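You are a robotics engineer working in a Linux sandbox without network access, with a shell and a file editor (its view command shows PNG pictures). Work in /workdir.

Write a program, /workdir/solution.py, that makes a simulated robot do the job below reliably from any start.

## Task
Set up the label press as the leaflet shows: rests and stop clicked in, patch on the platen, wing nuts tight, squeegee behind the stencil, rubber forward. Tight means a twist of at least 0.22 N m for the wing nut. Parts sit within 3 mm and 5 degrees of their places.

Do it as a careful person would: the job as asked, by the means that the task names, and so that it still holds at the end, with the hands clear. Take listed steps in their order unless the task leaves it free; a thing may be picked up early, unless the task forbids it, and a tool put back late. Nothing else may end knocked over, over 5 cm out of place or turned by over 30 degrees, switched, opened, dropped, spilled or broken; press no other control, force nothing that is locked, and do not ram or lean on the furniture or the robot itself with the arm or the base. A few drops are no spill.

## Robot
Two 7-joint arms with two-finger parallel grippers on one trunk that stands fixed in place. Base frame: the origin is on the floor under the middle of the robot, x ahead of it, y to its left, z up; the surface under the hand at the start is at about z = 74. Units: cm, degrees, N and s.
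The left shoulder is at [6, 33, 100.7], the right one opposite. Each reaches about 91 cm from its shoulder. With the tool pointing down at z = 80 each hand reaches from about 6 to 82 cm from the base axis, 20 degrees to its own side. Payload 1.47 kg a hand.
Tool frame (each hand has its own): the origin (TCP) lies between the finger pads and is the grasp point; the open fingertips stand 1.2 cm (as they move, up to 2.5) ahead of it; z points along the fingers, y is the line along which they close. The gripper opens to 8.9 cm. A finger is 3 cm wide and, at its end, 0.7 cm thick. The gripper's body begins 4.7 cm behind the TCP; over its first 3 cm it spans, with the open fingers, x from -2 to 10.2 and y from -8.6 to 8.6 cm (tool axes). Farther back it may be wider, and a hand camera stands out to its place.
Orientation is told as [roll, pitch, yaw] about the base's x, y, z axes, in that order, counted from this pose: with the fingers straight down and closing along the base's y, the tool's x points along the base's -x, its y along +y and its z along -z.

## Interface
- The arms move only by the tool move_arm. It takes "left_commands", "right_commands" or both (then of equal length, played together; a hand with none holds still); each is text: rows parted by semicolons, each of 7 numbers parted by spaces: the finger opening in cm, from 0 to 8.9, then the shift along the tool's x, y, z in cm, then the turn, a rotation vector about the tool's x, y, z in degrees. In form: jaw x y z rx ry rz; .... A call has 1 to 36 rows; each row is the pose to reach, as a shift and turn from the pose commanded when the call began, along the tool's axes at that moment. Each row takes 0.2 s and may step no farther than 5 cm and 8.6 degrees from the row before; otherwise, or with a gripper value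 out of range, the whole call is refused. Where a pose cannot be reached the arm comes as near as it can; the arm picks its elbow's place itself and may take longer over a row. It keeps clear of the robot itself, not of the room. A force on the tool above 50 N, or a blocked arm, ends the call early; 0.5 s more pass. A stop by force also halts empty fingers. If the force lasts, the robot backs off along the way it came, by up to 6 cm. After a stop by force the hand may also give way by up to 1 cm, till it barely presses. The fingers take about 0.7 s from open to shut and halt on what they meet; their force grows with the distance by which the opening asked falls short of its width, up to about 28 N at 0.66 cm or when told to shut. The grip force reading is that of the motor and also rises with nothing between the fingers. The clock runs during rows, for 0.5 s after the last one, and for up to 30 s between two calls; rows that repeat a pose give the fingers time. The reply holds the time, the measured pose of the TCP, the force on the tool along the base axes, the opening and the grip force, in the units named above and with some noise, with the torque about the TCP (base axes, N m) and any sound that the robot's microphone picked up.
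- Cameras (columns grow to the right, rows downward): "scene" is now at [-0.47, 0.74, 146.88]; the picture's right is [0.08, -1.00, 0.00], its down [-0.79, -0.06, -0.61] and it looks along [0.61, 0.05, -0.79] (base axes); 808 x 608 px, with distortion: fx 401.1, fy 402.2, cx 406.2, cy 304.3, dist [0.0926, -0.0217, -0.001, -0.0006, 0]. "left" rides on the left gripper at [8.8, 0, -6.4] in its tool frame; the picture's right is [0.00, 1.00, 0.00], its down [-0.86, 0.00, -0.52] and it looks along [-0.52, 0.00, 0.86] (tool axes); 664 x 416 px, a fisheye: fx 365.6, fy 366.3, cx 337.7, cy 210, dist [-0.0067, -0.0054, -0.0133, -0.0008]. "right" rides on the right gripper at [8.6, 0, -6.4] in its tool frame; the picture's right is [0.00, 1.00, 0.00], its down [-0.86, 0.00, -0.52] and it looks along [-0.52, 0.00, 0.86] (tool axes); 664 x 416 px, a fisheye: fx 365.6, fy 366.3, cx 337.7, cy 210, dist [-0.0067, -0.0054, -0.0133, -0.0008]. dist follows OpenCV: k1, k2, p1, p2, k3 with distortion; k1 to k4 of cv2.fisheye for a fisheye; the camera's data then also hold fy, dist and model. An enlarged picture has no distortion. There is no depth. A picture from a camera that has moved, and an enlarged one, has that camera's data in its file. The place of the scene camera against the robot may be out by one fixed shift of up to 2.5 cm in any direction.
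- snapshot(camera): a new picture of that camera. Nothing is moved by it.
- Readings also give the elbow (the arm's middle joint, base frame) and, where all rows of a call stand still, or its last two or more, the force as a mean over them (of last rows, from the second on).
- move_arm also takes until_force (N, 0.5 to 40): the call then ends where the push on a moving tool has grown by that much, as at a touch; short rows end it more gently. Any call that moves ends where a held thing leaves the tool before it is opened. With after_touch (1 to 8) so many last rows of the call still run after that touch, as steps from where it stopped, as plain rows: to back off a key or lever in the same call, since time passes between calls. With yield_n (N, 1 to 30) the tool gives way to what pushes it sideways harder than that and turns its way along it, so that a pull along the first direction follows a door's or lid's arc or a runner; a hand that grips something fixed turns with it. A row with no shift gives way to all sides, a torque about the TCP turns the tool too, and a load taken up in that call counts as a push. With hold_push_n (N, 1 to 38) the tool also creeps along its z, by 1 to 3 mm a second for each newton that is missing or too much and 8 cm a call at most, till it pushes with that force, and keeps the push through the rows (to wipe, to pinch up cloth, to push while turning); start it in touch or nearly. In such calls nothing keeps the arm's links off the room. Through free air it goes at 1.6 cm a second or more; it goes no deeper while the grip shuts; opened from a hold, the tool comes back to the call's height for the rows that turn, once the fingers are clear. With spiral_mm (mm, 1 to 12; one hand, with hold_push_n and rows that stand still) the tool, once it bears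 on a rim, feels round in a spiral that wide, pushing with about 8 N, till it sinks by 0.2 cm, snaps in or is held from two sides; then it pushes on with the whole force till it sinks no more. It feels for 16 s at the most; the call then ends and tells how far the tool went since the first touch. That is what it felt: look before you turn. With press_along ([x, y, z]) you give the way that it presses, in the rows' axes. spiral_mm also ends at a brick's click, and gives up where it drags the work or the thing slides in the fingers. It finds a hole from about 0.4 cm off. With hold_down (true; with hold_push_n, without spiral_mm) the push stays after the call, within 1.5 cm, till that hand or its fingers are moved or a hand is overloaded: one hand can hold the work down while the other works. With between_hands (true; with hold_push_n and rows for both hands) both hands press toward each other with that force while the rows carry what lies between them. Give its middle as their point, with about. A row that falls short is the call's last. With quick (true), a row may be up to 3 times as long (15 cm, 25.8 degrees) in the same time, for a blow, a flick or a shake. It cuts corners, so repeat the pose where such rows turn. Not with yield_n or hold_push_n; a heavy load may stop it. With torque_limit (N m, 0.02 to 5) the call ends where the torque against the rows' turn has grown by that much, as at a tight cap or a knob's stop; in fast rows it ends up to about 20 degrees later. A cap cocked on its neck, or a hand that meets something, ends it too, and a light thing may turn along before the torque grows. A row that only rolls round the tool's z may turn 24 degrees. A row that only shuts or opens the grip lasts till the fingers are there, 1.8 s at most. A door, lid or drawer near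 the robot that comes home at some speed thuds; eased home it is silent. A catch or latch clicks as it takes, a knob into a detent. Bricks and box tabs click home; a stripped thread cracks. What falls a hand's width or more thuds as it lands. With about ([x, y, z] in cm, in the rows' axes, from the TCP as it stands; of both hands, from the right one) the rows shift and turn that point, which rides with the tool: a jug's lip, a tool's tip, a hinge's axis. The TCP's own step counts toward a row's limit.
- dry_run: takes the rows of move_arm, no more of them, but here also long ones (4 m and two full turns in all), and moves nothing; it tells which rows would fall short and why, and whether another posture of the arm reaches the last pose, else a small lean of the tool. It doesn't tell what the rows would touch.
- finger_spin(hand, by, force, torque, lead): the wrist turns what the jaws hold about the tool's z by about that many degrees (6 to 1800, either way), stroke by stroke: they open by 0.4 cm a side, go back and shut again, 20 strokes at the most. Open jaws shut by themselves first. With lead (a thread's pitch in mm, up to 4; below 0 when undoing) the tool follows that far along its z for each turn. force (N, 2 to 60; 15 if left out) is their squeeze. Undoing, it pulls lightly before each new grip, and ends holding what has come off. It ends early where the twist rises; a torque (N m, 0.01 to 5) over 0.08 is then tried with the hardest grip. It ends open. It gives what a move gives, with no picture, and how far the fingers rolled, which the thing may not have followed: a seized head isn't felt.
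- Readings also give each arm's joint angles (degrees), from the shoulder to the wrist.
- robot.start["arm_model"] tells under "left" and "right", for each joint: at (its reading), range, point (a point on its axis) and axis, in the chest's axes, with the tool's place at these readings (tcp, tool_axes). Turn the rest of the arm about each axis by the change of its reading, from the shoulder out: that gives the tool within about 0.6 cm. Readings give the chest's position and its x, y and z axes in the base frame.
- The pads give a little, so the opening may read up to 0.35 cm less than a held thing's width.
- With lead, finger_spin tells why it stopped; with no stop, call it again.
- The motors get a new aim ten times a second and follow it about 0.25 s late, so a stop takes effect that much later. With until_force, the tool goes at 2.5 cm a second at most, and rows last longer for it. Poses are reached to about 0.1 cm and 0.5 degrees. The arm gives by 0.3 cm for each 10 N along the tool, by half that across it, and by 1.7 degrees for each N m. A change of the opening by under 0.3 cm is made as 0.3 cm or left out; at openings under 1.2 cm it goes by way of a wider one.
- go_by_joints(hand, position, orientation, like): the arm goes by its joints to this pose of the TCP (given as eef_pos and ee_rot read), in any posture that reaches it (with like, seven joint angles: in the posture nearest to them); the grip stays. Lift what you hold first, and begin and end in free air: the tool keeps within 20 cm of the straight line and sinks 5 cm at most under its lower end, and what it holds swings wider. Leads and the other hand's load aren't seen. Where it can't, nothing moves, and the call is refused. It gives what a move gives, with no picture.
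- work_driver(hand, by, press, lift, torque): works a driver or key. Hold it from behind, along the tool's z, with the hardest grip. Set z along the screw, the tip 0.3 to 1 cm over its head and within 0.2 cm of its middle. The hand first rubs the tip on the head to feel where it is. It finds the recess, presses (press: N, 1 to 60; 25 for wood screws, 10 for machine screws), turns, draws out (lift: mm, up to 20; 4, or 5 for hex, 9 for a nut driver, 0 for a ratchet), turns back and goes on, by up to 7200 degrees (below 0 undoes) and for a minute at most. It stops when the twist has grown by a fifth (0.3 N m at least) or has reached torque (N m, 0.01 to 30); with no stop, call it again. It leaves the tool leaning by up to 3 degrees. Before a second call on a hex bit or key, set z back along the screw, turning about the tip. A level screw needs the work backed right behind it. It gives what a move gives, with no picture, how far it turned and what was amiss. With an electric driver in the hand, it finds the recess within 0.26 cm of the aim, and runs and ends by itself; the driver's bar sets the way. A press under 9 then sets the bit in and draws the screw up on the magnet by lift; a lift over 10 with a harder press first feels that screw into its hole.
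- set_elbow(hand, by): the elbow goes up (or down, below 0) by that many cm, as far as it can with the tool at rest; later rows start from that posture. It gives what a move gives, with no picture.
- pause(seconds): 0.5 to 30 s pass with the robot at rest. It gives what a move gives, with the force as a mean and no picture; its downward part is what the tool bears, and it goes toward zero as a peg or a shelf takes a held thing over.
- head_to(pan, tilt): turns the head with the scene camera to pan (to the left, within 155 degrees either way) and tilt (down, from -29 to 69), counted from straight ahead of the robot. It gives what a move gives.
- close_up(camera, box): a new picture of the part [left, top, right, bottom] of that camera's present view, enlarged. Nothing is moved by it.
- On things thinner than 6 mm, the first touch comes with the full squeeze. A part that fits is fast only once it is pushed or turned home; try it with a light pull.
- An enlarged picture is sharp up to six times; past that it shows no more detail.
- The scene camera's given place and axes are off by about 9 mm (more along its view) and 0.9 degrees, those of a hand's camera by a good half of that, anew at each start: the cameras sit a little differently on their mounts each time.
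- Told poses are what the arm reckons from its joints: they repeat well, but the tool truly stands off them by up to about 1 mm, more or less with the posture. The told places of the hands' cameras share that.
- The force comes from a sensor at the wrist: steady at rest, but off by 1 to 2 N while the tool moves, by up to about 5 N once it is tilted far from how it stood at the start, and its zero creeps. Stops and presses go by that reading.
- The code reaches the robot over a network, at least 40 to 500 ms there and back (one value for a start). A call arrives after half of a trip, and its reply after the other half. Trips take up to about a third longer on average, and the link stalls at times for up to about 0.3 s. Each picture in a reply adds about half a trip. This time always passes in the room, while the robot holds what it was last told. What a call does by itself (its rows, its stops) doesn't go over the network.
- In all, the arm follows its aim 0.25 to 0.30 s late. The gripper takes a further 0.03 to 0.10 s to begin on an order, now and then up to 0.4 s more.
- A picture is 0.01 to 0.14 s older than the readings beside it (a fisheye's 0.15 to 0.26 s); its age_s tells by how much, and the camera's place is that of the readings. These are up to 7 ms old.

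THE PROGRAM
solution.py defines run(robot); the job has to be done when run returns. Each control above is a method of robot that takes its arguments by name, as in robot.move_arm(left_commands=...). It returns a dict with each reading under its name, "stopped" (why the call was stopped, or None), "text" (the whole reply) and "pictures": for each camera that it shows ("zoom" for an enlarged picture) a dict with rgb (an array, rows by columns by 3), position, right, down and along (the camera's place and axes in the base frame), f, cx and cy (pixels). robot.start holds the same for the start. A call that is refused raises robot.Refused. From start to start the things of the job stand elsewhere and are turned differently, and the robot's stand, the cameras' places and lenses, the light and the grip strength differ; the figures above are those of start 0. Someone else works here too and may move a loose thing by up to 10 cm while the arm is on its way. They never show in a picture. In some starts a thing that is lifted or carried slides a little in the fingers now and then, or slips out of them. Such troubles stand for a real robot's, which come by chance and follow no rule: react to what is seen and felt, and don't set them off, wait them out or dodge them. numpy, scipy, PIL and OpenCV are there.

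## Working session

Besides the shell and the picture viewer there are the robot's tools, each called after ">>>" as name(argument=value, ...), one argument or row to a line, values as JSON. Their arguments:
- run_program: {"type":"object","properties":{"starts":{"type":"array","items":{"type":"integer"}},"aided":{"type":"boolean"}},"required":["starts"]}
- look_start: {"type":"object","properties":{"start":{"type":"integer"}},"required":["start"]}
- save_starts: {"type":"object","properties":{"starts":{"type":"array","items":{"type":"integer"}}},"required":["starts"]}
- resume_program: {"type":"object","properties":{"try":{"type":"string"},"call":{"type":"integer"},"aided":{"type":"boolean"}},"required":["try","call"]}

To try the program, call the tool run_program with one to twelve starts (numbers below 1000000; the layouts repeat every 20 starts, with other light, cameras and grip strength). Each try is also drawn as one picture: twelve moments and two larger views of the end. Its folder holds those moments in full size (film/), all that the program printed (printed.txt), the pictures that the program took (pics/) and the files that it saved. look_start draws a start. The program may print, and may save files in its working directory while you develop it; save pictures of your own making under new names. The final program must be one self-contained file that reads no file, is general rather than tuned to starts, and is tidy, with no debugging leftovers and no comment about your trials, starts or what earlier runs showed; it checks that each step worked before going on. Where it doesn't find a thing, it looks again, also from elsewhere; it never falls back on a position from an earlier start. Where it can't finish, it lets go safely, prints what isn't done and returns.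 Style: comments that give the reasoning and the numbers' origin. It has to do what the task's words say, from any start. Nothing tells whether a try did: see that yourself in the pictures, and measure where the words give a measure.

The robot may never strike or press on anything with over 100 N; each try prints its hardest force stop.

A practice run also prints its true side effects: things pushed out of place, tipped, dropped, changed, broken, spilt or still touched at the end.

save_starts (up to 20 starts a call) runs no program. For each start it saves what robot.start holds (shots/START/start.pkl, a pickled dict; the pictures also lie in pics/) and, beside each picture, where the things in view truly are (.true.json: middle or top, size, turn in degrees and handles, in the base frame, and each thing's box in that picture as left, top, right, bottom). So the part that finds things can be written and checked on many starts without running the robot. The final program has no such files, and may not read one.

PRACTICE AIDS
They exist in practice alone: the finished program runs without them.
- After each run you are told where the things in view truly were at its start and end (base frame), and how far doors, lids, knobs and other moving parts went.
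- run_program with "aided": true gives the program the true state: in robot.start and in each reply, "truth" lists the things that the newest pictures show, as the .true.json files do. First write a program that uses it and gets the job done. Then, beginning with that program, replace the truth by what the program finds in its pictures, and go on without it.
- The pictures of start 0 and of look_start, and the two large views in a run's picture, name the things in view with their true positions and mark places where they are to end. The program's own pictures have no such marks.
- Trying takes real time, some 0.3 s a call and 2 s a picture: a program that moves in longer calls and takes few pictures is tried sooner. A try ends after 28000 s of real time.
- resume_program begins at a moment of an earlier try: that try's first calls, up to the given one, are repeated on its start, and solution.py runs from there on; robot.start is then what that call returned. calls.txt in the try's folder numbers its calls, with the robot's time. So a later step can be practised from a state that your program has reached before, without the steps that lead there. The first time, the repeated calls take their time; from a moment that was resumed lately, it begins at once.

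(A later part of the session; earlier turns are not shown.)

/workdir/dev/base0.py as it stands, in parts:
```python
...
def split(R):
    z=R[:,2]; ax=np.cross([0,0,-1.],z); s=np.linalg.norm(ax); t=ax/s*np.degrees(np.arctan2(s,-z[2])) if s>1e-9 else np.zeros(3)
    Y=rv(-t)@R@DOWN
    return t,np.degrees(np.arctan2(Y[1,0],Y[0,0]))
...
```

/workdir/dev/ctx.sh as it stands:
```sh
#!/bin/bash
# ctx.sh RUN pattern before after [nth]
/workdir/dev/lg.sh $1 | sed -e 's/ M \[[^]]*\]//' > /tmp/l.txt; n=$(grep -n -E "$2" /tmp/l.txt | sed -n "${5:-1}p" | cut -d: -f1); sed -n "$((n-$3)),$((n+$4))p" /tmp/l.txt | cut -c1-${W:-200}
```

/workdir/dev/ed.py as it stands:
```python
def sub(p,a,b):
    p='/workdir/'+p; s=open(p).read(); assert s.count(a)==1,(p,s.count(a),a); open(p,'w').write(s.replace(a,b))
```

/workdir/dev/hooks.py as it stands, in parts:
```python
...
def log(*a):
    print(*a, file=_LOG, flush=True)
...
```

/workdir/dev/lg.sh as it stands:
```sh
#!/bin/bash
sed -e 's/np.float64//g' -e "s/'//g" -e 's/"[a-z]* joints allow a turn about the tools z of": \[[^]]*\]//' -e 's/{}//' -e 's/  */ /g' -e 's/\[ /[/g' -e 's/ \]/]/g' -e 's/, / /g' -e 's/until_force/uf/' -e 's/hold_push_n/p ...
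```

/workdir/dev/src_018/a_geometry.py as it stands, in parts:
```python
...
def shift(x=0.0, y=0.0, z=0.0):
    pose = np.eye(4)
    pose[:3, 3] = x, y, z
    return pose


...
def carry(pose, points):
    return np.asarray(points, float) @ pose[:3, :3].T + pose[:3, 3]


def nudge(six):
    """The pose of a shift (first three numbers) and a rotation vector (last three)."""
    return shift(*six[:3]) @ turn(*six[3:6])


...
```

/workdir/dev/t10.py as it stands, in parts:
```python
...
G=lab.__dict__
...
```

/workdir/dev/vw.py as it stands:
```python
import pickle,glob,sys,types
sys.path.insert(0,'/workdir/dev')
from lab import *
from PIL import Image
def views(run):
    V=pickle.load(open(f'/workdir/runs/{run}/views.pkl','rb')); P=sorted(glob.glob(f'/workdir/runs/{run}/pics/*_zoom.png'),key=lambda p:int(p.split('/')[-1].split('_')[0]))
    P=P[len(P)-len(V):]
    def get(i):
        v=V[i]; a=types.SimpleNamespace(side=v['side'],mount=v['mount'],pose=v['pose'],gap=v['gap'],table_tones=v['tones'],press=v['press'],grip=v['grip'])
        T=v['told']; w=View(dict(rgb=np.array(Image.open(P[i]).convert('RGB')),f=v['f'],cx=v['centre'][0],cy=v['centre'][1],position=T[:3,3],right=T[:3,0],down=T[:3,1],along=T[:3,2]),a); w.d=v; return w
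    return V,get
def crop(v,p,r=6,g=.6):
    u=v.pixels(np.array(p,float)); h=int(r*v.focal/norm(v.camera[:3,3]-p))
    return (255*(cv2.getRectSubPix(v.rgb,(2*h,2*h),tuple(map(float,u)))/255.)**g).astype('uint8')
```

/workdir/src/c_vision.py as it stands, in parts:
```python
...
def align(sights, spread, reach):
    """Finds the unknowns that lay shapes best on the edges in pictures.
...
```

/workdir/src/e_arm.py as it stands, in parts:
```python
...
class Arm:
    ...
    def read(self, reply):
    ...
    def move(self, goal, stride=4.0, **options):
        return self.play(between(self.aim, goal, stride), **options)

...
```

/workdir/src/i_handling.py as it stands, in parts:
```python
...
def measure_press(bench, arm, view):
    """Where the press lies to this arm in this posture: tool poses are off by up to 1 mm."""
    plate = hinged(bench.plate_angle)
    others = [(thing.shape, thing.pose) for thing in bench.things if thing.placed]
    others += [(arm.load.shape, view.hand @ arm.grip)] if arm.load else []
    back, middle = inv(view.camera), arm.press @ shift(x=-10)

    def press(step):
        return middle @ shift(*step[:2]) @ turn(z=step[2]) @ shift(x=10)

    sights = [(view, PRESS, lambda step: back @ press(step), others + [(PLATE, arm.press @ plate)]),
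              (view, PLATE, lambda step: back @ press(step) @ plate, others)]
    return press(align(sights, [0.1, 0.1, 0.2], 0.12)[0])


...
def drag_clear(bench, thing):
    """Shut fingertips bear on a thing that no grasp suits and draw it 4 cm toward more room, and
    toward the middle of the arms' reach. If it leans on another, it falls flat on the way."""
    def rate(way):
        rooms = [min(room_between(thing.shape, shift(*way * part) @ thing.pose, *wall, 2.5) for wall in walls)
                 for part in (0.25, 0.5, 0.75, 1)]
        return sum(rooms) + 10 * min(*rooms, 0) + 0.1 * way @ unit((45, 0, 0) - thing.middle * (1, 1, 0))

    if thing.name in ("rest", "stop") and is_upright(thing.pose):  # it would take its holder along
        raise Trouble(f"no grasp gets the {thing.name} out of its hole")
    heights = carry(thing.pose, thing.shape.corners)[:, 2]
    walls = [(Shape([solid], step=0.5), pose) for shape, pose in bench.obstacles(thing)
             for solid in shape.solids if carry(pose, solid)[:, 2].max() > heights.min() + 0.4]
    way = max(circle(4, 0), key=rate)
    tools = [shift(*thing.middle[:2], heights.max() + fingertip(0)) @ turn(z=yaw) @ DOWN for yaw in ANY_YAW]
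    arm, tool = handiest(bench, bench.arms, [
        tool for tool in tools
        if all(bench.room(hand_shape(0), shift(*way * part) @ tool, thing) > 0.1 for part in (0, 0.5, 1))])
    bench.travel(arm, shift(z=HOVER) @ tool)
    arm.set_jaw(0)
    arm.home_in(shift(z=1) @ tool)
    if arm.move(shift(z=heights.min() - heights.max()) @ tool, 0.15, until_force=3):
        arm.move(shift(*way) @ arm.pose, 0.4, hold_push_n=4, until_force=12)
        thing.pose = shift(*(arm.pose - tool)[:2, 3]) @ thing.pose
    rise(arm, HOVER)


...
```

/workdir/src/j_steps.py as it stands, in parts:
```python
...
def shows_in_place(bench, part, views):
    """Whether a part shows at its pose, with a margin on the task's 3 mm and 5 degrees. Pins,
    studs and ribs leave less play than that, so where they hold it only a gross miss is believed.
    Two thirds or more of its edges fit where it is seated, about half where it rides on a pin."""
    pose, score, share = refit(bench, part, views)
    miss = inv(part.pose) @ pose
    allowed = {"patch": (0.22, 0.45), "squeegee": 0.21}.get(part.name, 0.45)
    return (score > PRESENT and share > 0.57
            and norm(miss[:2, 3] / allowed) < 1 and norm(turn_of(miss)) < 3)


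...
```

```bash
cd /workdir; for r in 406 416 419 409; do echo == $r; W=170 dev/ctx.sh 020_start$r "CHECK squeegee" 16 0; done
```

```text
== 406
 #691 1333s r 5 jaw [3.400] [-23.05 -32.85 9.07] [0.2 0 -105.5] F [0.5 -0.2 -0.9] gap 4.21
 inhand (0.77 -0.04 -0.08 0.23)
 #692 1337s r 13 jaw [3.400] [-9.24 -0.04 15.23] [0 0.1 -89.8] F [0.6 -0.1 -0.7] gap 4.21
 #693 1339s go_b r 1 jaw [] [-9.24 -0.03 15.26] [0 0.1 -89.8] F [0.5 -0.4 -0.7] gap 4.21
 #694 1341s r 1 jaw [3.400] [-9.22 0.05 12.26] [0 0.1 -89.8] F [0.6 0.1 -0.6] gap 4.21
 #696 picture r
 watch squeegee fits [0.76 0.76 0.74 0.62 0.59] first (-0.08 0.03 -0.01) vs truth [0.04 -0.03 0.05] tilt 0
 press [0.03 0.06 0. 0. 0. 0.18] abs [59.65 5.1 74.08]
 #697 1344s r 2 jaw [3.400] [-9.12 0.02 10.74] [0 0.1 -89.8] F [0.6 -0.1 -0.6] gap 4.21
 #698 1349s r 20 jaw [3.400] {uf: 4} [-9.15 0.03 7.74] [0 0.1 -89.8] F [0.6 0 -0.5] gap 4.21
 #699 1351s r 4 jaw [3.400] {uf: 4} [-9.08 0.09 7.65] [0.1 0.1 -89.8] F [0.6 -0.1 0.2] gap 4.21 STOP row 4 touch
 lower left 0.11
 #700 1352s r 2 jaw [4.810] [-9.08 0.09 7.65] [0.1 0.1 -89.8] F [0.4 -0.2 -0.1] gap 4.81
 #701 1355s r 7 jaw [4.810] [-9.16 0.06 13.57] [0 0.1 -89.8] F [0.5 0 -0.2] gap 4.81
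 #702 1357s r 2 jaw [8.900] [-9.16 0.05 13.57] [0 0.1 -89.8] F [0.4 -0.2 -0.1] gap 8.88
 #704 picture r
CHECK squeegee 1 score 0.83 share 0.79 miss [0.05 0.2 -0.08] fit vs truth [-0.01 0.07 0.03] tilt 0 goal vs truth [-0.05 -0.13 0.03] tilt 0
== 416
 #792 1386s l 5 jaw [3.400] [-28.61 -19. 9.05] [0.2 -0.1 84.7] F [-0.1 -0.5 -0.8] gap 4.2
 inhand (0.69 -0.2 0.11 0.26)
 #793 1389s l 9 jaw [3.400] [-9.2 0.07 15.02] [0 0 89.8] F [-0.3 -0.6 -0.6] gap 4.2
 #794 1390s l 1 jaw [3.400] [-9.15 0.06 12.22] [-0.1 0 89.8] F [-0.3 -0.4 -0.9] gap 4.2
 #796 picture l
 watch squeegee fits [0.78 0.78 0.65 0.58 0.55] first (-0.11 -0.05 -0.05) vs truth [0.02 -0.06 0.01] tilt 0
 press [0.02 -0.04 0. 0. 0. -0.12] abs [59.53 9.93 74.04]
 #797 1392s l 2 jaw [3.400] [-9.32 0.07 10.63] [0 0 89.8] F [0.1 -0.9 -0.7] gap 4.2
 #798 1393s l 1 jaw [3.400] [-9.31 0.05 10.76] [-0.1 0 89.8] F [-0.1 -0.7 -0.7] gap 4.2
 #799 1398s l 20 jaw [3.400] {uf: 4} [-9.31 0.05 7.77] [-0.1 0 89.8] F [0 -0.9 -0.5] gap 4.2
 #800 1399s l 4 jaw [3.400] {uf: 4} [-9.29 0.05 7.64] [0 0.1 89.8] F [-0.4 -0.9 0.3] gap 4.2 STOP row 4 touch
 lower left 0.06
 #801 1400s l 2 jaw [4.800] [-9.26 0.04 7.65] [0 0.1 89.8] F [-0.1 -0.3 -0.3] gap 4.8
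 #802 1402s l 7 jaw [4.800] [-9.27 0.05 13.68] [-0.1 0.1 89.8] F [0 -0.7 -0.3] gap 4.8
 #803 1404s l 2 jaw [8.900] [-9.27 0.04 13.66] [-0.1 0.1 89.8] F [0 -0.5 -0.2] gap 8.88
 #805 picture l
CHECK squeegee 1 score 0.79 share 0.73 miss [-0.2 0.01 -0.21] fit vs truth [-0.07 -0.04 -0.01] tilt 0 goal vs truth [0.13 -0.06 -0.01] tilt 0
== 419
 #720 1430s r 5 jaw [3.400] [-19.05 -29.68 8.86] [0.9 -0.4 113.8] F [-0.4 -0.1 -0.9] gap 4.19
 inhand (0.76 0.03 0.09 -0)
 #721 1434s r 11 jaw [3.400] [-9.24 -0.09 15.18] [-0.1 0.1 90.0] F [-0.3 -0.1 -0.4] gap 4.19
 #722 1436s go_b r 1 jaw [] [-9.24 -0.09 15.21] [0 0.2 90.0] F [-0.5 0.1 -0.7] gap 4.19
 #723 1438s r 1 jaw [3.400] [-9.23 -0.03 12.29] [-0.1 0 90.0] F [-0.1 0.1 -0.2] gap 4.19
 #725 picture r
 watch squeegee fits [0.77 0.77 0.76 0.6 0.51] first (-0.09 0.01 -0.01) vs truth [0.04 0.13 -0.24] tilt 1
 press [0.05 0. 0. 0. 0. -0.15] abs [54.61 -0.07 74.01]
 #726 1441s r 2 jaw [3.400] [-9.12 -0.08 10.72] [0 -0.1 90.0] F [-0.6 0 -0.3] gap 4.19
 #727 1446s r 20 jaw [3.400] {uf: 4} [-9.18 -0.07 7.68] [0 0 90.0] F [0.2 0.1 -0.8] gap 4.19
 #728 1448s r 4 jaw [3.400] {uf: 4} [-9.12 0.01 7.42] [0 -0.1 90.0] F [-0.6 0.3 0.3] gap 4.19 STOP row 4 touch
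 lower left -0.13
 #729 1449s r 2 jaw [4.790] [-9.24 0.04 7.36] [0.2 -0.1 89.6] F [-3.1 0.4 -0.8] gap 4.77
 #730 1451s r 7 jaw [4.790] [-9.17 -0.05 13.43] [0 -0.1 89.5] F [-0.4 0 -0.2] gap 4.8
 #731 1453s r 2 jaw [8.900] [-9.18 -0.06 13.4] [0 -0.1 89.5] F [-0.3 -0.2 0.1] gap 8.88
 #733 picture r
CHECK squeegee 1 score 0.81 share 0.77 miss [-0.12 -0.16 -0.12] fit vs truth [-0. -0.09 -0.04] tilt 0 goal vs truth [0.11 0.07 -0.04] tilt 0
== 409
 inhand (0.79 -0.2 0.03 0.27)
 #733 1318s r 10 jaw [3.400] [-9.05 0.07 15.18] [0.1 0.3 -90.3] F [0 -0.2 -0.5] gap 4.2
 #734 1319s r 1 jaw [3.400] [-9.17 0.09 12.31] [0.1 0.3 -90.2] F [-0.3 -0.5 -0.7] gap 4.2
 #736 picture r
 watch squeegee fits [0.8 0.8 0.79 0.8 0.8] first (0.06 -0.01 -0.02) vs truth [-0.01 -0.02 0.04] tilt 0
 press [0.06 0.07 0. 0. 0. 0.14] abs [59.71 5.04 74.08]
 #737 1322s r 2 jaw [3.400] [-9.05 0.19 10.88] [0.1 0.3 -90.2] F [-0.3 -0.1 -0.4] gap 4.2
 #738 1323s r 1 jaw [3.400] [-9.19 0.06 10.75] [0 0.3 -90.2] F [-0.1 -0.4 -0.6] gap 4.2
 #739 1324s r 1 jaw [3.400] [-9.15 0.19 10.74] [0 -0.2 -89.7] F [-0.3 -0.4 -0.4] gap 4.2
 #740 1328s r 20 jaw [3.400] {uf: 4} [-9.12 0.15 7.84] [0 -0.2 -89.7] F [0 -0.1 -0.5] gap 4.2
 #741 1330s r 5 jaw [3.400] {uf: 4} [-9.11 0.17 7.62] [0.1 -0.2 -89.7] F [-0.3 -0.6 0.2] gap 4.2 STOP row 5 touch
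 lower left 0.08
 #742 1331s r 2 jaw [4.800] [-9.1 0.17 7.62] [0.1 -0.2 -89.7] F [0.2 -0.3 -0.5] gap 4.8
 #743 1333s r 6 jaw [4.800] [-9.14 0.15 13.61] [0.1 -0.2 -89.7] F [-0.4 -0.4 -0.7] gap 4.8
 #744 1334s r 2 jaw [8.900] [-9.14 0.15 13.61] [0.1 -0.2 -89.7] F [-0.4 -0.5 -0.5] gap 8.88
 #746 picture r
CHECK squeegee 1 score 0.81 share 0.77 miss [0.1 0.14 -0.19] fit vs truth [0.11 0.06 0.03] tilt 0 goal vs truth [0.01 -0.07 0.03] tilt 0
```

```bash
cd /workdir; for r in 416 419 418; do echo == $r; W=170 dev/ctx.sh 020_start$r "CHECK patch" 26 0; done
```

```text
== 416
 #294 picture r
 confirm patch [-0.04 -0.06 0. 0. 0. 0.03] vs truth [0.03 0.03 0.08] tilt 0 score 0.86
 #295 511s r 2 jaw [6.600] [-15.6 -39.69 9.74] [0.1 -0.1 -116.0] F [0.1 0.2 0.1] gap 6.6
 #296 512s r 4 jaw [6.600] [-15.48 -39.69 6.76] [0 -0.1 -116.0] F [0 0.1 0.2] gap 6.6
 #297 513s r 1 jaw [6.600] [-15.48 -39.7 6.76] [0.1 -0.1 -116.0] F [0 0 0.1] gap 6.6
 #298 514s r 1 jaw [6.600] [-15.5 -39.58 6.76] [0.1 -0.1 -116.0] F [0 0.1 0.1] gap 6.6
 #299 517s r 10 jaw [6.600] {uf: 4} [-15.47 -39.57 3.78] [0 -0.1 -116.0] F [-0.3 -0.1 0] gap 6.6
 #300 519s r 2 jaw [4.400] [-15.47 -39.57 3.79] [0 -0.1 -116.0] F [0 0 0.3] gap 5.2
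 #302 picture r
 #303 522s r 6 jaw [4.400] [-15.42 -39.59 5.3] [0.1 -0.1 -116.0] F [-0.2 -0.1 0] gap 5.2
 #304 524s r 5 jaw [4.400] [-15.47 -39.58 9.79] [0 -0.1 -116.0] F [-0.1 -0.3 -0.1] gap 5.2
 inhand (0.85 -0.08 0.04 0.1)
 #305 527s r 13 jaw [4.400] [-15.07 0.04 10.32] [-0.1 0.2 -90.3] F [-0.4 -0.2 0.1] gap 5.2
 #306 528s go_b r 1 jaw [] [-15.02 0.06 10.31] [0 0.2 -90.4] F [-0.1 0 0] gap 5.2
 #307 529s r 1 jaw [4.400] [-15.1 -0.01 8.22] [0.1 0.3 -89.9] F [-0.1 0.2 0.3] gap 5.2
 #309 picture r
 watch patch fits [0.85 0.85 0.67 0.53 0.46] first (-0.02 0 0.03) vs truth [-0.02 0.08 -0.02] tilt 0
 press [-0.16 0.08 0. 0. 0. 0.34] abs [59.45 10.01 74.01]
 #310 532s r 2 jaw [4.400] [-15.36 0.01 6.7] [0 0.2 -89.8] F [-0.2 0 -0.1] gap 5.2
 #311 532s r 1 jaw [4.400] [-15.32 -0.01 6.71] [0 0.2 -89.9] F [-0.2 -0.1 -0.1] gap 5.2
 #312 535s r 9 jaw [4.400] {uf: 4} [-15.28 0.02 5.77] [0 0 -89.4] F [-0.9 -0.5 2.3] gap 5.2 STOP row 9 touch
 lower left -0.00
 #313 536s r 2 jaw [5.800] [-15.28 0.02 5.76] [0 0 -89.4] F [-0.1 -0.1 0.2] gap 5.8
 #314 538s r 7 jaw [5.800] [-15.29 0.02 11.79] [0 0.1 -89.4] F [-0.1 -0.1 -0.2] gap 5.8
 #315 540s r 2 jaw [8.900] [-15.27 0.02 11.79] [0 0.1 -89.4] F [-0.1 0 0.1] gap 8.88
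 #317 picture r
CHECK patch 1 score 0.85 share 0.64 miss [0.01 -0.1 0.53] fit vs truth [0.04 0.13 0.06] tilt 0 goal vs truth [0.05 0.03 0.06] tilt 0
== 419
 #277 529s go_b r 1 jaw [] [-19.67 -39.04 9.72] [-0.1 0.2 84.0] F [-0.3 0.3 0.9] gap 8.88
 #278 530s r 1 jaw [8.900] [-19.76 -39.06 9.75] [0 -0.4 83.9] F [-0.2 0.3 0.4] gap 8.88
 #280 picture r
 confirm patch [-0.05 -0. 0. 0. 0. -0.02] vs truth [-0.04 -0.04 0.09] tilt 0 score 0.85
 #281 534s r 2 jaw [6.600] [-19.76 -39.06 9.86] [0 -0.3 84.0] F [-0.2 0.2 0.4] gap 6.59
 #282 535s r 4 jaw [6.600] [-19.86 -39.1 6.8] [0 -0.3 84.0] F [-0.2 0.1 0.1] gap 6.59
 #283 538s r 10 jaw [6.600] {uf: 4} [-19.88 -39.1 3.8] [0 -0.3 84.0] F [-0.3 0.3 0.3] gap 6.59
 #284 540s r 2 jaw [4.400] [-19.88 -39.1 3.82] [0 -0.4 84.0] F [-0.2 0.4 0.4] gap 5.2
 #286 picture r
 #287 544s r 6 jaw [4.400] [-19.84 -39.07 5.34] [-0.1 -0.4 84.0] F [-1.1 0.2 -0.2] gap 5.2
 #288 546s r 5 jaw [4.400] [-19.92 -39.13 9.85] [0 -0.4 84.0] F [-0.1 0 0.2] gap 5.2
 inhand (0.87 -0.2 0.06 0.1)
 #289 551s r 20 jaw [4.400] [-11.32 -15.65 11.54] [-0.7 0.1 -154.6] F [-0.7 0.2 -0.1] gap 5.2
 #290 554s r 10 jaw [4.400] [-14.97 0. 10.48] [0 0.1 -90.5] F [-0.3 0.1 0.2] gap 5.2
 #291 556s go_b r 1 jaw [] [-14.98 -0.01 10.51] [0 0.1 -90.6] F [-0.2 -0.2 0.2] gap 5.2
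 #292 557s r 1 jaw [4.400] [-15.09 0.05 8.17] [0 0.1 -90.1] F [-0.1 0.5 0.3] gap 5.2
 #294 picture r
 watch patch fits [0.89 0.89 0.89 0.53 0.48] first (-0.03 -0.08 -0) vs truth [0.07 0.1 0.05] tilt 2
 press [0.02 -0.03 0. 0. 0. 0.04] abs [54.58 -0.11 74.01]
 #295 560s r 2 jaw [4.400] [-15.06 -0.07 6.68] [0 0.1 -90.1] F [0 0.2 0.1] gap 5.2
 #296 562s r 9 jaw [4.400] {uf: 4} [-14.89 0.15 6.47] [0.2 0.1 -90.1] F [-0.2 0.5 0.4] gap 4.45 STOP row 6 the held thing left the tool; the commanded pose is now the mea
 lower left 0.68
 #297 564s r 2 jaw [5.800] [-14.89 0.16 6.47] [0.2 0.2 -90.1] F [-0.1 0.4 0.2] gap 5.84
 #298 566s r 6 jaw [5.800] [-14.91 0.14 12.48] [0.3 0.2 -90.1] F [-0.7 0.2 0.4] gap 5.84
 #299 567s r 2 jaw [8.900] [-14.9 0.14 12.45] [0.3 0.2 -90.1] F [-0.6 0 0.3] gap 8.88
 #301 picture r
CHECK patch 1 score 0.87 share 0.83 miss [-0.22 -0.11 -0.44] fit vs truth [-0. -0.07 0.06] tilt 0 goal vs truth [-0.22 -0.18 0.06] tilt 0
== 418
 #270 455s go_b r 1 jaw [] [-9.45 -40.39 9.85] [-0.1 -0.3 108.2] F [-0.2 0 0.1] gap 8.89
 #271 456s r 1 jaw [8.900] [-9.47 -40.3 9.72] [0 -0.3 108.3] F [0.3 0.2 0] gap 8.89
 #273 picture r
 confirm patch [0. -0.09 0. 0. 0. 0.63] vs truth [0.13 -0.03 0.12] tilt 0 score 0.82
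 #274 459s r 2 jaw [6.600] [-9.46 -40.3 9.74] [0.1 0.2 108.2] F [0.3 0.3 0.2] gap 6.57
 #275 460s r 4 jaw [6.600] [-9.45 -40.38 6.72] [0.1 0.2 109.2] F [0.5 -0.1 0] gap 6.57
 #276 463s r 10 jaw [6.600] {uf: 4} [-9.45 -40.39 3.7] [0.1 0.2 109.2] F [0.2 0.2 0.1] gap 6.57
 #277 464s r 2 jaw [4.400] [-9.44 -40.39 3.72] [0.1 0.1 109.2] F [0.2 0.1 0.5] gap 5.21
 #279 picture r
 #280 468s r 6 jaw [4.400] [-9.51 -40.44 5.23] [0.1 0.2 109.2] F [0.4 -0.3 -0.4] gap 5.21
 #281 469s r 5 jaw [4.400] [-9.47 -40.4 9.73] [0.1 0.1 109.2] F [0.1 0.1 -0.1] gap 5.21
 inhand (0.86 -0.12 -0.05 0.09)
 #282 474s r 20 jaw [4.400] [-9.29 -11.16 14.74] [-1.0 0.6 -134.9] F [0.5 -0.4 0.1] gap 5.21
 #283 476s r 7 jaw [4.400] [-15.02 0.04 14.26] [0.2 -0.1 -89.9] F [0.3 0.2 -0.1] gap 5.21
 #284 478s go_b r 1 jaw [] [-15.04 0.06 14.29] [0.2 -0.1 -89.9] F [0.1 -0.4 -0.1] gap 5.21
 #285 479s r 2 jaw [4.400] [-15.04 0.03 8.1] [0.2 -0.1 -89.9] F [0.5 0.1 -0.2] gap 5.21
 #287 picture r
 watch patch fits [0.88 0.88 0.87 0.38 0.54] first (-0.06 0.11 -0) vs truth [-0.02 0.14 0.01] tilt 1
 press [0.02 -0.01 0. 0. 0. -0.05] abs [54.66 5.07 74.07]
 #288 481s r 2 jaw [4.400] [-15.07 -0.04 6.57] [0.2 -0.2 -89.9] F [-0.1 0.3 -0.5] gap 5.21
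 #289 484s r 9 jaw [4.400] {uf: 4} [-14.99 -0.01 5.81] [0.2 -0.1 -90.0] F [0.5 -0.4 0.6] gap 5.21 STOP row 9 touch
 lower left 0.10
 #290 485s r 2 jaw [5.810] [-15.04 -0.04 5.78] [0.2 -0.1 -90.0] F [0.2 -0.4 0] gap 5.81
 #291 487s r 6 jaw [5.810] [-15.02 -0. 11.84] [0.2 -0.1 -89.9] F [0.4 0.1 0] gap 5.81
 #292 488s r 2 jaw [8.900] [-15.03 -0.08 11.78] [0.2 -0.1 -89.9] F [0.3 -0.3 0.3] gap 8.89
 #294 picture r
CHECK patch 1 score 0.87 share 0.82 miss [-0.13 -0.02 -0.02] fit vs truth [0.09 0.18 0.12] tilt 0 goal vs truth [-0.04 0.16 0.12] tilt 0
```

```bash
cd /workdir/dev; cat t10.py; cat > t14.py <<'E'
"""does measure_press predict the told-minus-true offset of the held part?"""
from t10 import *
import re
from multiprocessing import Pool
exec(compile(open('/workdir/src/i_handling.py').read(),'i','exec'),G); globals().update({k:v for k,v in G.items() if not k.startswith('__')})
def one(run):
    out=[]; V,get=views(run); L=open(f'/workdir/runs/{run}/log.txt').read().split('\n'); idx={v['n']:i for i,v in enumerate(V)}; last=None
    for k,l in enumerate(L):
        m=re.match(r'\s*#(\d+) picture',l)
        if m: last=int(m.group(1))
        if l.startswith(' press') and L[k-1].startswith(' watch') and 'APPLIED' not in L[k-1] and 'vs truth' in L[k-1]:
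            d=V[idx[last]]; name=d['load']
            y=np.array(re.search(r'vs truth \[(.*?)\]',L[k-1]).group(1).split(),float)
            rel=np.array(re.search(r'press \[(.*?)\]',l).group(1).split(),float)
            P0=d['press']; P1=P0@nudge(rel); bp=d['bench']['press']
            tp=np.array([round((bp[0,3]-4.6)/5)*5+4.6,round(bp[1,3]/5)*5])
            c=carry(inv(P0),d['pose'][:3,3])*(1,1,0)
            out.append((run,name,d['side'],y[:2],carry(P0,c)[:2]-tp-c[:2],carry(P1,c)[:2]-tp-c[:2],d['pose'][:2,1],carry(bp,c)[:2]-tp-c[:2]))
    return out
runs=[r.split('/')[-1] for p in sys.argv[1:] for r in sorted(glob.glob(f'/workdir/runs/{p}*'))]
R=[x for r in runs for x in one(r)]
print(len(R))
for sel in (None,('patch','squeegee'),('rest','stop'),('platen','screen','bar'),('spacer','nut')):
    S=[r for r in R if sel is None or r[1] in sel]
    Y=np.array([r[3] for r in S]);X0=np.array([r[4] for r in S]);X1=np.array([r[5] for r in S]);U=np.array([r[6] for r in S]);W=U[:,::-1]*(1,-1)
    print(sel,len(S))
    for nm,D in (('closing',U),('pad',W)):
        y,x0,x1=[(A*D).sum(1) for A in (Y,X0,X1)]; ok=np.abs(y)<.35
        print('  ',nm,'rms y %.3f'%np.sqrt((y[ok]**2).mean()),' resid with share of measurement 0,.25,.5,.75,1:',[round(float(np.sqrt(((y-x0-a*(x1-x0))[ok]**2).mean())),3) for a in (0,.25,.5,.75,1)], 'mean',(y-x1)[ok].mean().round(3))
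E
python t14.py 017 020 018
```

```text
"""offline: review-like search on the views of a run at given call numbers.  t10.py RUN name n1,n2,.. [wary]"""
from vw import *
import lab
G=lab.__dict__
from prep import KIND
class FakeRobot:
    start=pickle.load(open('/workdir/shots/0/start.pkl','rb'))
def bench_at(d):
    b=Bench(FakeRobot); e=d['bench']; b.level,b.press,b.leaflet,b.plate_angle=e['level'],e['press'],e['leaflet'],e['plate']
    for n,p,pl in e['things']: b.things.append(Thing(n,p)); b.things[-1].placed=pl
    return b
def truth_of(W,name): return [e for w in W for e in w.d['truth'] if KIND.get(e['name'])==name]
def report(W,name,F):
    for s,T in sorted(F,key=lambda f:-f[0])[:5]:
        c=carry(T,SHAPES[name].middle); E=truth_of(W,name); e=min(E,key=lambda e:norm(c-e['centre'])) if E else None
        print('  %.2f'%s,c,'tilt %.0f'%np.degrees(np.arccos(np.clip(T[2,2],-1,1))),'roll %.0f'%np.degrees(np.arcsin(T[2,1])), *(('err',c-e['centre'],'true tilt',e['tilt'],e['foot_top_z']) if e else ()))
def case(run,name,ns,wary):
    V,get=views(run); W=[get(i) for i,v in enumerate(V) if v['n'] in ns]; b=bench_at(W[-1].d); b.mishaps=[0]*wary
    w=W[0]; look=w.ground(np.array([332,332.]),b.level+2)[0]
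    old=[min(loose_(b,name),key=lambda t:norm(t.middle-look))] if loose_(b,name) else []
    b.things=[t for t in b.things if t not in old]
    return W,b,old
def loose_(b,name): return [t for t in b.things if t.name==name and not t.placed]
if __name__=='__main__':
    run,name,ns=sys.argv[1],sys.argv[2],list(map(int,sys.argv[3].split(',')))
    W,b,old=case(run,name,ns,len(sys.argv)>4); t=time.time(); F=finds(b,W,name,old); print(round(time.time()-t,1),'s'); report(W,name,F)
    if F:
        T=max(F,key=lambda f:f[0])[1]; mont([draw(w,[(SHAPES[name],T,b.obstacles())],crop=50) for w in W if w.edges(SHAPES[name],T,[]).any()],cols=3,size=400)
286
None 286
   closing rms y 0.047  resid with share of measurement 0,.25,.5,.75,1: [0.062, 0.059, 0.059, 0.06, 0.063] mean 0.001
   pad rms y 0.082  resid with share of measurement 0,.25,.5,.75,1: [0.092, 0.085, 0.079, 0.076, 0.075] mean -0.016
('patch', 'squeegee') 40
   closing rms y 0.042  resid with share of measurement 0,.25,.5,.75,1: [0.073, 0.07, 0.069, 0.072, 0.076] mean 0.002
   pad rms y 0.087  resid with share of measurement 0,.25,.5,.75,1: [0.104, 0.103, 0.104, 0.106, 0.109] mean -0.035
('rest', 'stop') 86
   closing rms y 0.050  resid with share of measurement 0,.25,.5,.75,1: [0.066, 0.064, 0.064, 0.065, 0.068] mean -0.005
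   pad rms y 0.090  resid with share of measurement 0,.25,.5,.75,1: [0.094, 0.084, 0.076, 0.069, 0.065] mean -0.028
('platen', 'screen', 'bar') 68
   closing rms y 0.035  resid with share of measurement 0,.25,.5,.75,1: [0.051, 0.048, 0.049, 0.054, 0.062] mean 0.005
   pad rms y 0.067  resid with share of measurement 0,.25,.5,.75,1: [0.067, 0.061, 0.058, 0.057, 0.06] mean 0.003
('spacer', 'nut') 92
   closing rms y 0.054  resid with share of measurement 0,.25,.5,.75,1: [0.062, 0.058, 0.055, 0.053, 0.052] mean 0.002
   pad rms y 0.081  resid with share of measurement 0,.25,.5,.75,1: [0.099, 0.091, 0.084, 0.08, 0.077] mean -0.009
```

```bash
cd /workdir; cp -r src dev/src_021; python - <<'E'
import sys; sys.path.insert(0,'dev')
from ed import sub
sub('src/i_handling.py','arm.move(shift(*way) @ arm.pose, 0.4, hold_push_n=4','arm.move(shift(*way) @ arm.pose, 0.25, hold_push_n=4')
sub('src/i_handling.py','''    """Where the press lies to this arm in this posture: tool poses are off by up to 1 mm."""''',
'''    """Where the press lies to this arm in this posture, as tool poses are off by up to 1 mm. One
    picture errs about as much as the calibration does, so the mean of the two is taken."""''')
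sub('src/i_handling.py','return press(align(sights, [0.1, 0.1, 0.2], 0.12)[0])','return press(align(sights, [0.1, 0.1, 0.2], 0.12)[0] / 2)')
sub('src/j_steps.py','{"patch": (0.22, 0.45), "squeegee": 0.21}','{"patch": (0.2, 0.45), "squeegee": 0.21}')
E
cat dev/t7.py; cat dev/x5.py dev/x7.py dev/mkres.py; nproc; free -g
```

```text
from t4 import *
class FakeRobot:
    start=pickle.load(open('/workdir/shots/0/start.pkl','rb'))
for run in (['009_start17']+RUNS)[int(sys.argv[1]):int(sys.argv[2])]:
    V,things,arms,leaf=ready(run); t=time.time(); b=Bench(FakeRobot); b.arms=list(arms.values())
    for a in b.arms: a.mount=np.eye(4); a.load=None; a.gap=8.9
    S=[v for v in V if v.tag=='survey']; C=[v for v in V if v.tag=='press']
    for a in b.arms: a.table_tones=table_tones([v for v in S if v.arm is a],74)
    b.press=find_press(S,74); b.leaflet=find_leaflet(S,b.press); T=[time.time()-t]
    for a in b.arms: calibrate(b,a,[v for v in S+C if v.arm is a])
    b.level=np.mean([a.press[2,3] for a in b.arms]); b.leaflet=find_leaflet(S,b.press); T+=[time.time()-t]
    measure_plate(b,C); T+=[time.time()-t]
    F={}; G=sys.modules['lab'].__dict__; f0=G['finds']
    def ff(b,v,n,e): F[n]=f0(b,v,n,e); return F[n]
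    G['finds']=ff
    enter_finds(b,S,[*STOCK,'holder']); T+=[time.time()-t]
    G['finds']=f0
    print({n:[(round(float(s),2),)+((round(float(err(n,T,things)[0]),1),int(err(n,T,things)[1])) if err(n,T,things)[0]>.4 or err(n,T,things)[1]>8 else ()) for s,T in l if s>.45] for n,l in F.items()}) if len(sys.argv)>3 else 0
    E=[(th.name,*err(th.name,th.pose,things)) for th in b.things]
    print(run,b.press[:3,3],round(b.plate_angle,1),np.array(T),'missing',[n for n in [*STOCK,'holder'] if missing(b,n)],'bad',[(n,round(float(d),1),int(a)) for n,d,a in E if d>.4 or a>5],flush=True)
    if len(sys.argv)>4:
        n=sys.argv[4]; mont([draw(v,[(SHAPES[n],T,[]) for s,T in F[n][:3]]) for v in S],cols=3,size=520)
import resource; print("MB",resource.getrusage(0).ru_maxrss//1024)

# ===== experiment: forced drops =====
_DROP={'armed':False,'rng':None}
_go0=Bench.go
def _go(bench, arm, goal):
    if arm.load and _DROP['armed'] and holds(arm):
        _DROP['armed']=False; rng=_DROP['rng']
        path=bench.route(arm,goal); path+=between(path[-1],goal); n=len(path); u=rng.random()
        k=1 if u<.08 else n if u>.8 else int(rng.uniform(.45,1)*n)
        first=max(k-4,0)
        if first: arm.play(path[:first])
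        part=(path+[goal]*2)[first:k+2]; text='; '.join(' '.join('%.4f'%v for v in (arm.jaw if first+i<k else arm.width+.8,*six_of(inv(arm.aim)@p))) for i,p in enumerate(part))
        arm.call('move_arm',**{arm.side+'_commands':text}); j=arm.jaw; arm.set_jaw(arm.width+.8); arm.set_jaw(j)
        log('DROP',arm.load.name,k,n,_rel(carry(arm.pose@arm.grip,arm.load.shape.middle)))
        raise Trouble('forced drop')
    return _go0(bench,arm,goal)
Bench.go=_go
_attempt0=attempt
def attempt(bench, failures, title, step, *a):
    if _DROP['rng'] is None: _DROP['rng']=np.random.default_rng(int(abs(bench.arms[0].pose[0,3])*1000))
    _DROP['armed']=_DROP['rng'].random()<(.35 if step is click_in else .6)
    log('STEP',title)
    return _attempt0(bench,failures,title,step,*a)
def run_down(bench,arm,nut): pass
def tighten(bench,arm,nut):
    arm.set_jaw(WING_SPAN+1.2); rise(arm,HOVER)

# ===== experiment: go on from a step =====
def run(robot):
    bench, failures = Bench(robot), (Trouble, robot.Refused)
    P=[t.name for t in bench.things if t.placed]; first=2+len(P); once=[1]
    def wary(step):
        def g(bench,*a):
            if once: once.clear(); bench.mishaps.append(bench.errand)
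            return step(bench,*a)
        return g
    for title,step,*a in STEPS[first:first+_COUNT]:
        if not attempt(bench, failures, title, wary(step), *a): print('gave up'); break
_COUNT=1
"""mkres.py RUN CALL -> dev/state.py: the bench as it was at the last picture at or before CALL+1"""
import sys,pickle,base64,zlib,glob,numpy as np
run,call=sys.argv[1],int(sys.argv[2]); start=int(run.split('start')[1])
V=[v for v in pickle.load(open(f'/workdir/runs/{run}/views.pkl','rb')) if v['n']<=call+1]
import os
f=f'/workdir/runs/{run}/start.pkl'
S=pickle.load(open(f if os.path.exists(f) else f'/workdir/shots/{start}/start.pkl','rb'))
def L(x):
    if isinstance(x,np.ndarray): return ('A',x.tolist())
    if isinstance(x,dict): return {k:L(v) for k,v in x.items()}
    if isinstance(x,(list,tuple)): return [L(v) for v in x]
    return float(x) if isinstance(x,np.floating) else x
arms={s:{k:[v for v in V if v['side']==s][-1][k] for k in('mount','tones','press')} for s in('left','right')}
st=L(dict(call=call,model=S['arm_model'],chest=S['chest position'],arms=arms,bench=V[-1]['bench'])) 
open('/workdir/dev/state.py','w').write('\n_STATE=%r\n'%st)
print(V[-1]['n'],[(t[0],t[2]) for t in V[-1]['bench']['things']])
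2
               total        used        free      shared  buff/cache   available
Mem:               3           0           3           0           0           3
Swap:              0           0           0
```

```bash
cd /workdir/dev; (timeout 560 python t7.py 0 7 > /tmp/a.txt 2>&1 &  timeout 560 python t7.py 7 13 > /tmp/b.txt 2>&1; wait); cat /tmp/a.txt /tmp/b.txt
```

```text
009_start17 [64.52 -0.07 74.  ] 71.2 [ 3.13  6.21  9.18 35.76] missing [] bad []
010_start100 [69.67 10.02 74.05] 70.7 [ 4.35  8.31 10.59 40.61] missing [] bad []
010_start101 [64.59 14.9  74.03] 70.6 [ 4.13  7.93 10.54 43.86] missing [] bad []
010_start102 [54.55  9.95 74.06] 70.9 [ 4.23  7.63  9.89 33.96] missing [] bad []
010_start103 [59.6   5.02 74.07] 70.7 [ 3.75  7.02  9.47 38.04] missing [] bad []
010_start104 [59.55 -0.2  73.98] 70.8 [ 4.4   8.06 10.64 39.85] missing [] bad []
010_start106 [59.61  5.06 74.05] 70.7 [ 4.37  8.13 10.8  40.55] missing [] bad []
MB 960
010_start109 [59.58  4.95 74.04] 70.7 [ 3.78  6.25  7.9  36.83] missing [] bad []
010_start110 [54.53 15.05 74.09] 70.7 [ 4.68  8.24 10.75 39.93] missing [] bad []
010_start112 [54.48 -4.77 74.05] 70.7 [ 3.99  7.33  9.59 38.81] missing [] bad []
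010_start113 [54.52  4.85 73.97] 70.7 [ 4.09  7.5  10.03 36.7 ] missing [] bad []
010_start114 [54.37 -0.04 73.86] 70.8 [ 3.38  5.72  8.01 33.36] missing [] bad []
010_start116 [59.59  9.98 74.06] 70.7 [ 3.83  7.09  9.67 39.81] missing [] bad []
MB 576
```

```bash
cd /workdir; for r in runs/01[678]_* runs/020_*; do echo -n "$(basename $r) "; grep calib $r/log.txt | sed -e 's/.*\] \[//' | awk '{printf "| %s %s %s ", $1,$2,$3}'; echo; done
```

```text
016_start200 | 69.58 10. 74.07 | 69.52 10.06 74.03 
016_start201 | 64.6 15.05 74.07 | 64.52 14.93 74.06 
016_start202 | 54.59 10.02 74.07 | 54.55 9.95 74.08 
016_start203 | 59.52 5.15 74.04 
016_start205 | 54.57 4.92 74.07 
016_start207 | 54.57 4.98 74.07 
016_start209 | 59.6 4.95 74.06 | 59.61 5.11 74.08 
016_start210 | 54.52 14.95 74.06 | 54.54 15.02 74.06 
016_start212 | 54.59 -4.96 74.04 | 54.64 -5.09 74.04 
016_start213 | 54.57 4.95 74.09 | 54.71 5.08 74.07 
016_start214 | 54.59 -0.01 74.06 | 54.51 0.03 74.05 
016_start217 | 64.58 -0.03 74.05 | 64.56 0.07 74.06 
017_start200 | 69.57 9.99 74.07 | 69.53 10.05 74.03 
017_start201 | 64.6 15.05 74.09 | 64.51 14.94 74.05 
017_start203 | 59.52 5.14 74.03 | 59.52 4.9 74.03 
017_start205 | 54.56 4.91 74.09 | 54.64 4.87 74.01 
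017_start207 | 54.57 4.99 74.07 | 54.6 5.01 74.07 
017_start210 | 54.55 14.96 74.08 | 54.55 15.02 74.06 
017_start212 | 54.6 -4.97 74.06 | 54.64 -5.1 74.06 
017_start213 | 54.57 4.94 74.09 | 54.72 5.08 74.13 
017_start214 | 54.59 0. 74.07 | 54.5 0.04 74.07 
017_start217 | 64.59 -0.03 74.05 | 64.57 0.06 74.06 
018_start300 | 69.6 9.93 74.06 | 69.52 9.96 74.04 
018_start302 | 54.55 10.05 74.07 | 54.56 9.95 74.08 
018_start304 | 59.59 0.04 74.05 | 59.53 -0.02 74. 
018_start307 | 54.53 5.13 74.02 | 54.54 4.93 74.1 
018_start310 | 54.52 14.97 74.1 | 54.65 14.92 74.04 
018_start311 | 59.53 0.02 74.06 | 59.66 0.05 74.12 
018_start314 | 54.55 -0.08 74.02 | 54.51 -0.01 74.03 
018_start315 | 54.51 5.02 74.05 | 54.69 4.9 74.05 
018_start317 | 64.57 0.06 74.05 | 64.61 -0.05 73.98 
018_start319 | 54.6 -0.05 74.18 | 54.59 -0.05 74.04 
020_start402 | 54.53 10.15 74.01 | 54.64 10.04 74.08 
020_start404 | 59.58 0.03 74.07 | 59.55 -0.07 74.08 
020_start406 | 59.57 4.82 74.05 | 59.62 5.05 74.08 
020_start408 | 59.56 -0.03 74.1 | 59.44 -0.04 74.05 
020_start409 | 59.56 5.01 74.05 | 59.65 4.97 74.08 
020_start411 | 59.57 0.06 74.04 | 59.71 -0.09 74.08 
020_start415 | 54.63 4.99 74.07 | 54.56 4.96 74.08 
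020_start416 | 59.51 9.97 74.04 | 59.61 9.92 74.01 
020_start418 | 54.63 5.05 74.08 | 54.64 5.08 74.07 
020_start419 | 54.64 0.03 74.08 | 54.56 -0.08 74.01 
```

```bash
cd /workdir; cat src/*.py | awk '{n=length($0); if(n>100)a++; if(n>105)b++; if(n>110)c++} END{print a,b,c}'; which black ruff pyflakes flake8 2>/dev/null; python -m pyflakes --version; awk 'length($0)>100{print FILENAME":"FNR": "$0}' src/*.py | cut -c5-
```

```text
41 11 
c_vision.py:47:         for value, group in ((0, things), (1, lids), (0, [(hand_shape(self.gap, False), self.hand)])):
c_vision.py:105:     cv2.fillConvexPoly(canvas, cv2.convexHull(np.int32(np.clip(corners, -4e3, 4e3) * 8)), value, 8, 3)
c_vision.py:111:     along = unit(view.project(carry(local, shape.points[shows] + 0.01 * shape.along[shows])) - pixels)
d_finding.py:44:     "stop": Kind(SHAPES["stop"], ["yellow", "grey"], [(IN_HOLDER, 0), (on_its_side(0.8, 3.2), 360)]),
d_finding.py:176:     step, share = align([(view, shape, lambda step, back=inv(view.camera): back @ moved(step), others)
d_finding.py:186:     """Fits a thing that may lean on others: in shrinking steps by its colours, then by its edges."""
d_finding.py:226:     points = np.einsum("nij,kj->nki", poses[:, :3, :3], pairs.reshape(-1, 3)) + poses[:, None, :3, 3]
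e_arm.py:53:         self.pose[:3, :3] = Rotation.from_euler("xyz", reply[self.side + "_ee_rot"], True).as_matrix()
e_arm.py:117:         for axis, point, angle in zip(self.model["axis"], self.model["point"], joints - self.model["at"]):
e_arm.py:135:             yaw = np.degrees(np.arctan2(upright[1, 0] - upright[0, 1], upright[0, 0] + upright[1, 1]))
e_arm.py:147:                 slopes[:, np.where(step < 0, joints <= self.limits[0], joints >= self.limits[1])] = 0
f_bench.py:116:                         and self.room(hand_shape(OPEN), pose) >= 3 and arm.posture(pose) is not None):
g_survey.py:75:             [(view, PLATE, lambda u, back=inv(view.camera) @ view.arm.press: back @ hinged(guess + u[0]),
g_survey.py:145:                                           if KINDS.get(thing.name, PRESS_KIND).tints[0] == kind.tints[0]]
g_survey.py:149:             [(thing.shape, thing.pose) for thing in bench.things if thing.name == "screen" and thing.placed])
g_survey.py:170:                 resting += [pose for level, pose in guessed(view, pixel, levels_under(bench, view, pixel))
g_survey.py:171:                             if abs(support(bench, carry(pose, [kind.shape.middle]))[0] - level) < 0.2]
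g_survey.py:172:                 aslant += [pose for _, pose in guessed(view, pixel, bench.level + np.arange(0.5, 9, 1.5))]
g_survey.py:175:         (score - 0.04, pose) for score, pose in rank(views, kind, aslant, others, 2 + count, fit_aslant)]
g_survey.py:180:     found = [(score, name, pose) for name in names for score, pose in finds(bench, views, name, earlier)]
h_plan.py:90:         for side in (-1, 1):  # leaning by 12 degrees, over a corner of the pads, gains 5 cm of reach
h_plan.py:128:     failures = sum(other is arm and rows_needed(goal, tool, 5.0) < 2 for other, goal in bench.mishaps)
h_plan.py:186:         ways = [(UPRIGHT, UPRIGHT, True)]  # how it is let go, how it rests, whether it is the last stop
h_plan.py:190:             ways = [(LEANING[name] @ roll, UPRIGHT, last) for last in (True, False) if name in LEANING]
h_plan.py:194:         options, spots = grasps(name, pose), list(itertools.islice(free_spots(self.bench, self.thing), 8))
i_handling.py:7: SEATED = 0.35  # heights are known to about 0.2 cm; a part on top of its pin stands 0.7 or more higher
i_handling.py:41:     pose, share = settle(views, thing.shape, thing.pose, others, 0.2, (1, 1, 0, 0, 0, 0 if is_round else 5))
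i_handling.py:91:         arm.move(drawn_up(arm.pose, fingertip(width) - fingertip(arm.gap) + 0.06) if touched else tool, 0.2)
i_handling.py:103:     arm.seen, share = fit_in_hand(arm.look(frame_for(thing)), thing.shape, grip, bench.obstacles(thing))
i_handling.py:104:     if share < 0.45 or norm(carry(arm.seen, thing.shape.middle) - carry(grip, thing.shape.middle)) > 1:
i_handling.py:153:     """Lowers the load straight down till it meets something; returns how far over the goal it is."""
i_handling.py:213:         return max(70 - joints[3], 0) + abs(joints[6] - arm.joints[6]) / 10 + max(abs(joints[6]) - 140, 0)
i_handling.py:225:         rooms = [min(room_between(thing.shape, shift(*way * part) @ thing.pose, *wall, 2.5) for wall in walls)
i_handling.py:227:         return sum(rooms) + 10 * min(*rooms, 0) + 0.1 * way @ unit((45, 0, 0) - thing.middle * (1, 1, 0))
i_handling.py:235:     tools = [shift(*thing.middle[:2], heights.max() + fingertip(0)) @ turn(z=yaw) @ DOWN for yaw in ANY_YAW]
i_handling.py:238:         if all(bench.room(hand_shape(0), shift(*way * part) @ tool, thing) > 0.1 for part in (0, 0.5, 1))])
i_handling.py:253:                 key=lambda thing: (not is_upright(thing.pose), norm(thing.middle - goals[0][:3, 3])))
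i_handling.py:289:     if slant_of(arm.pose) > 45:  # the wrist may be too cramped for any other way than up and upright
j_steps.py:12:         return shift(*point + 0.6 * bench.press[:3, 0] + (0, 0, fingertip(0)) - start[:3, 3]) @ start
j_steps.py:186:     poses = [settle(views, nut.shape, nut.pose @ turn(z=yaw), others, 0.15, (0.1, 0.1, 0.1, 0, 0, 10))[0]
j_steps.py:210:         if stopped and (over < 0.1 or over < 0.4 and turned < 25):  # a stop on the way may be chatter
python3.13: No module named pyflakes
```

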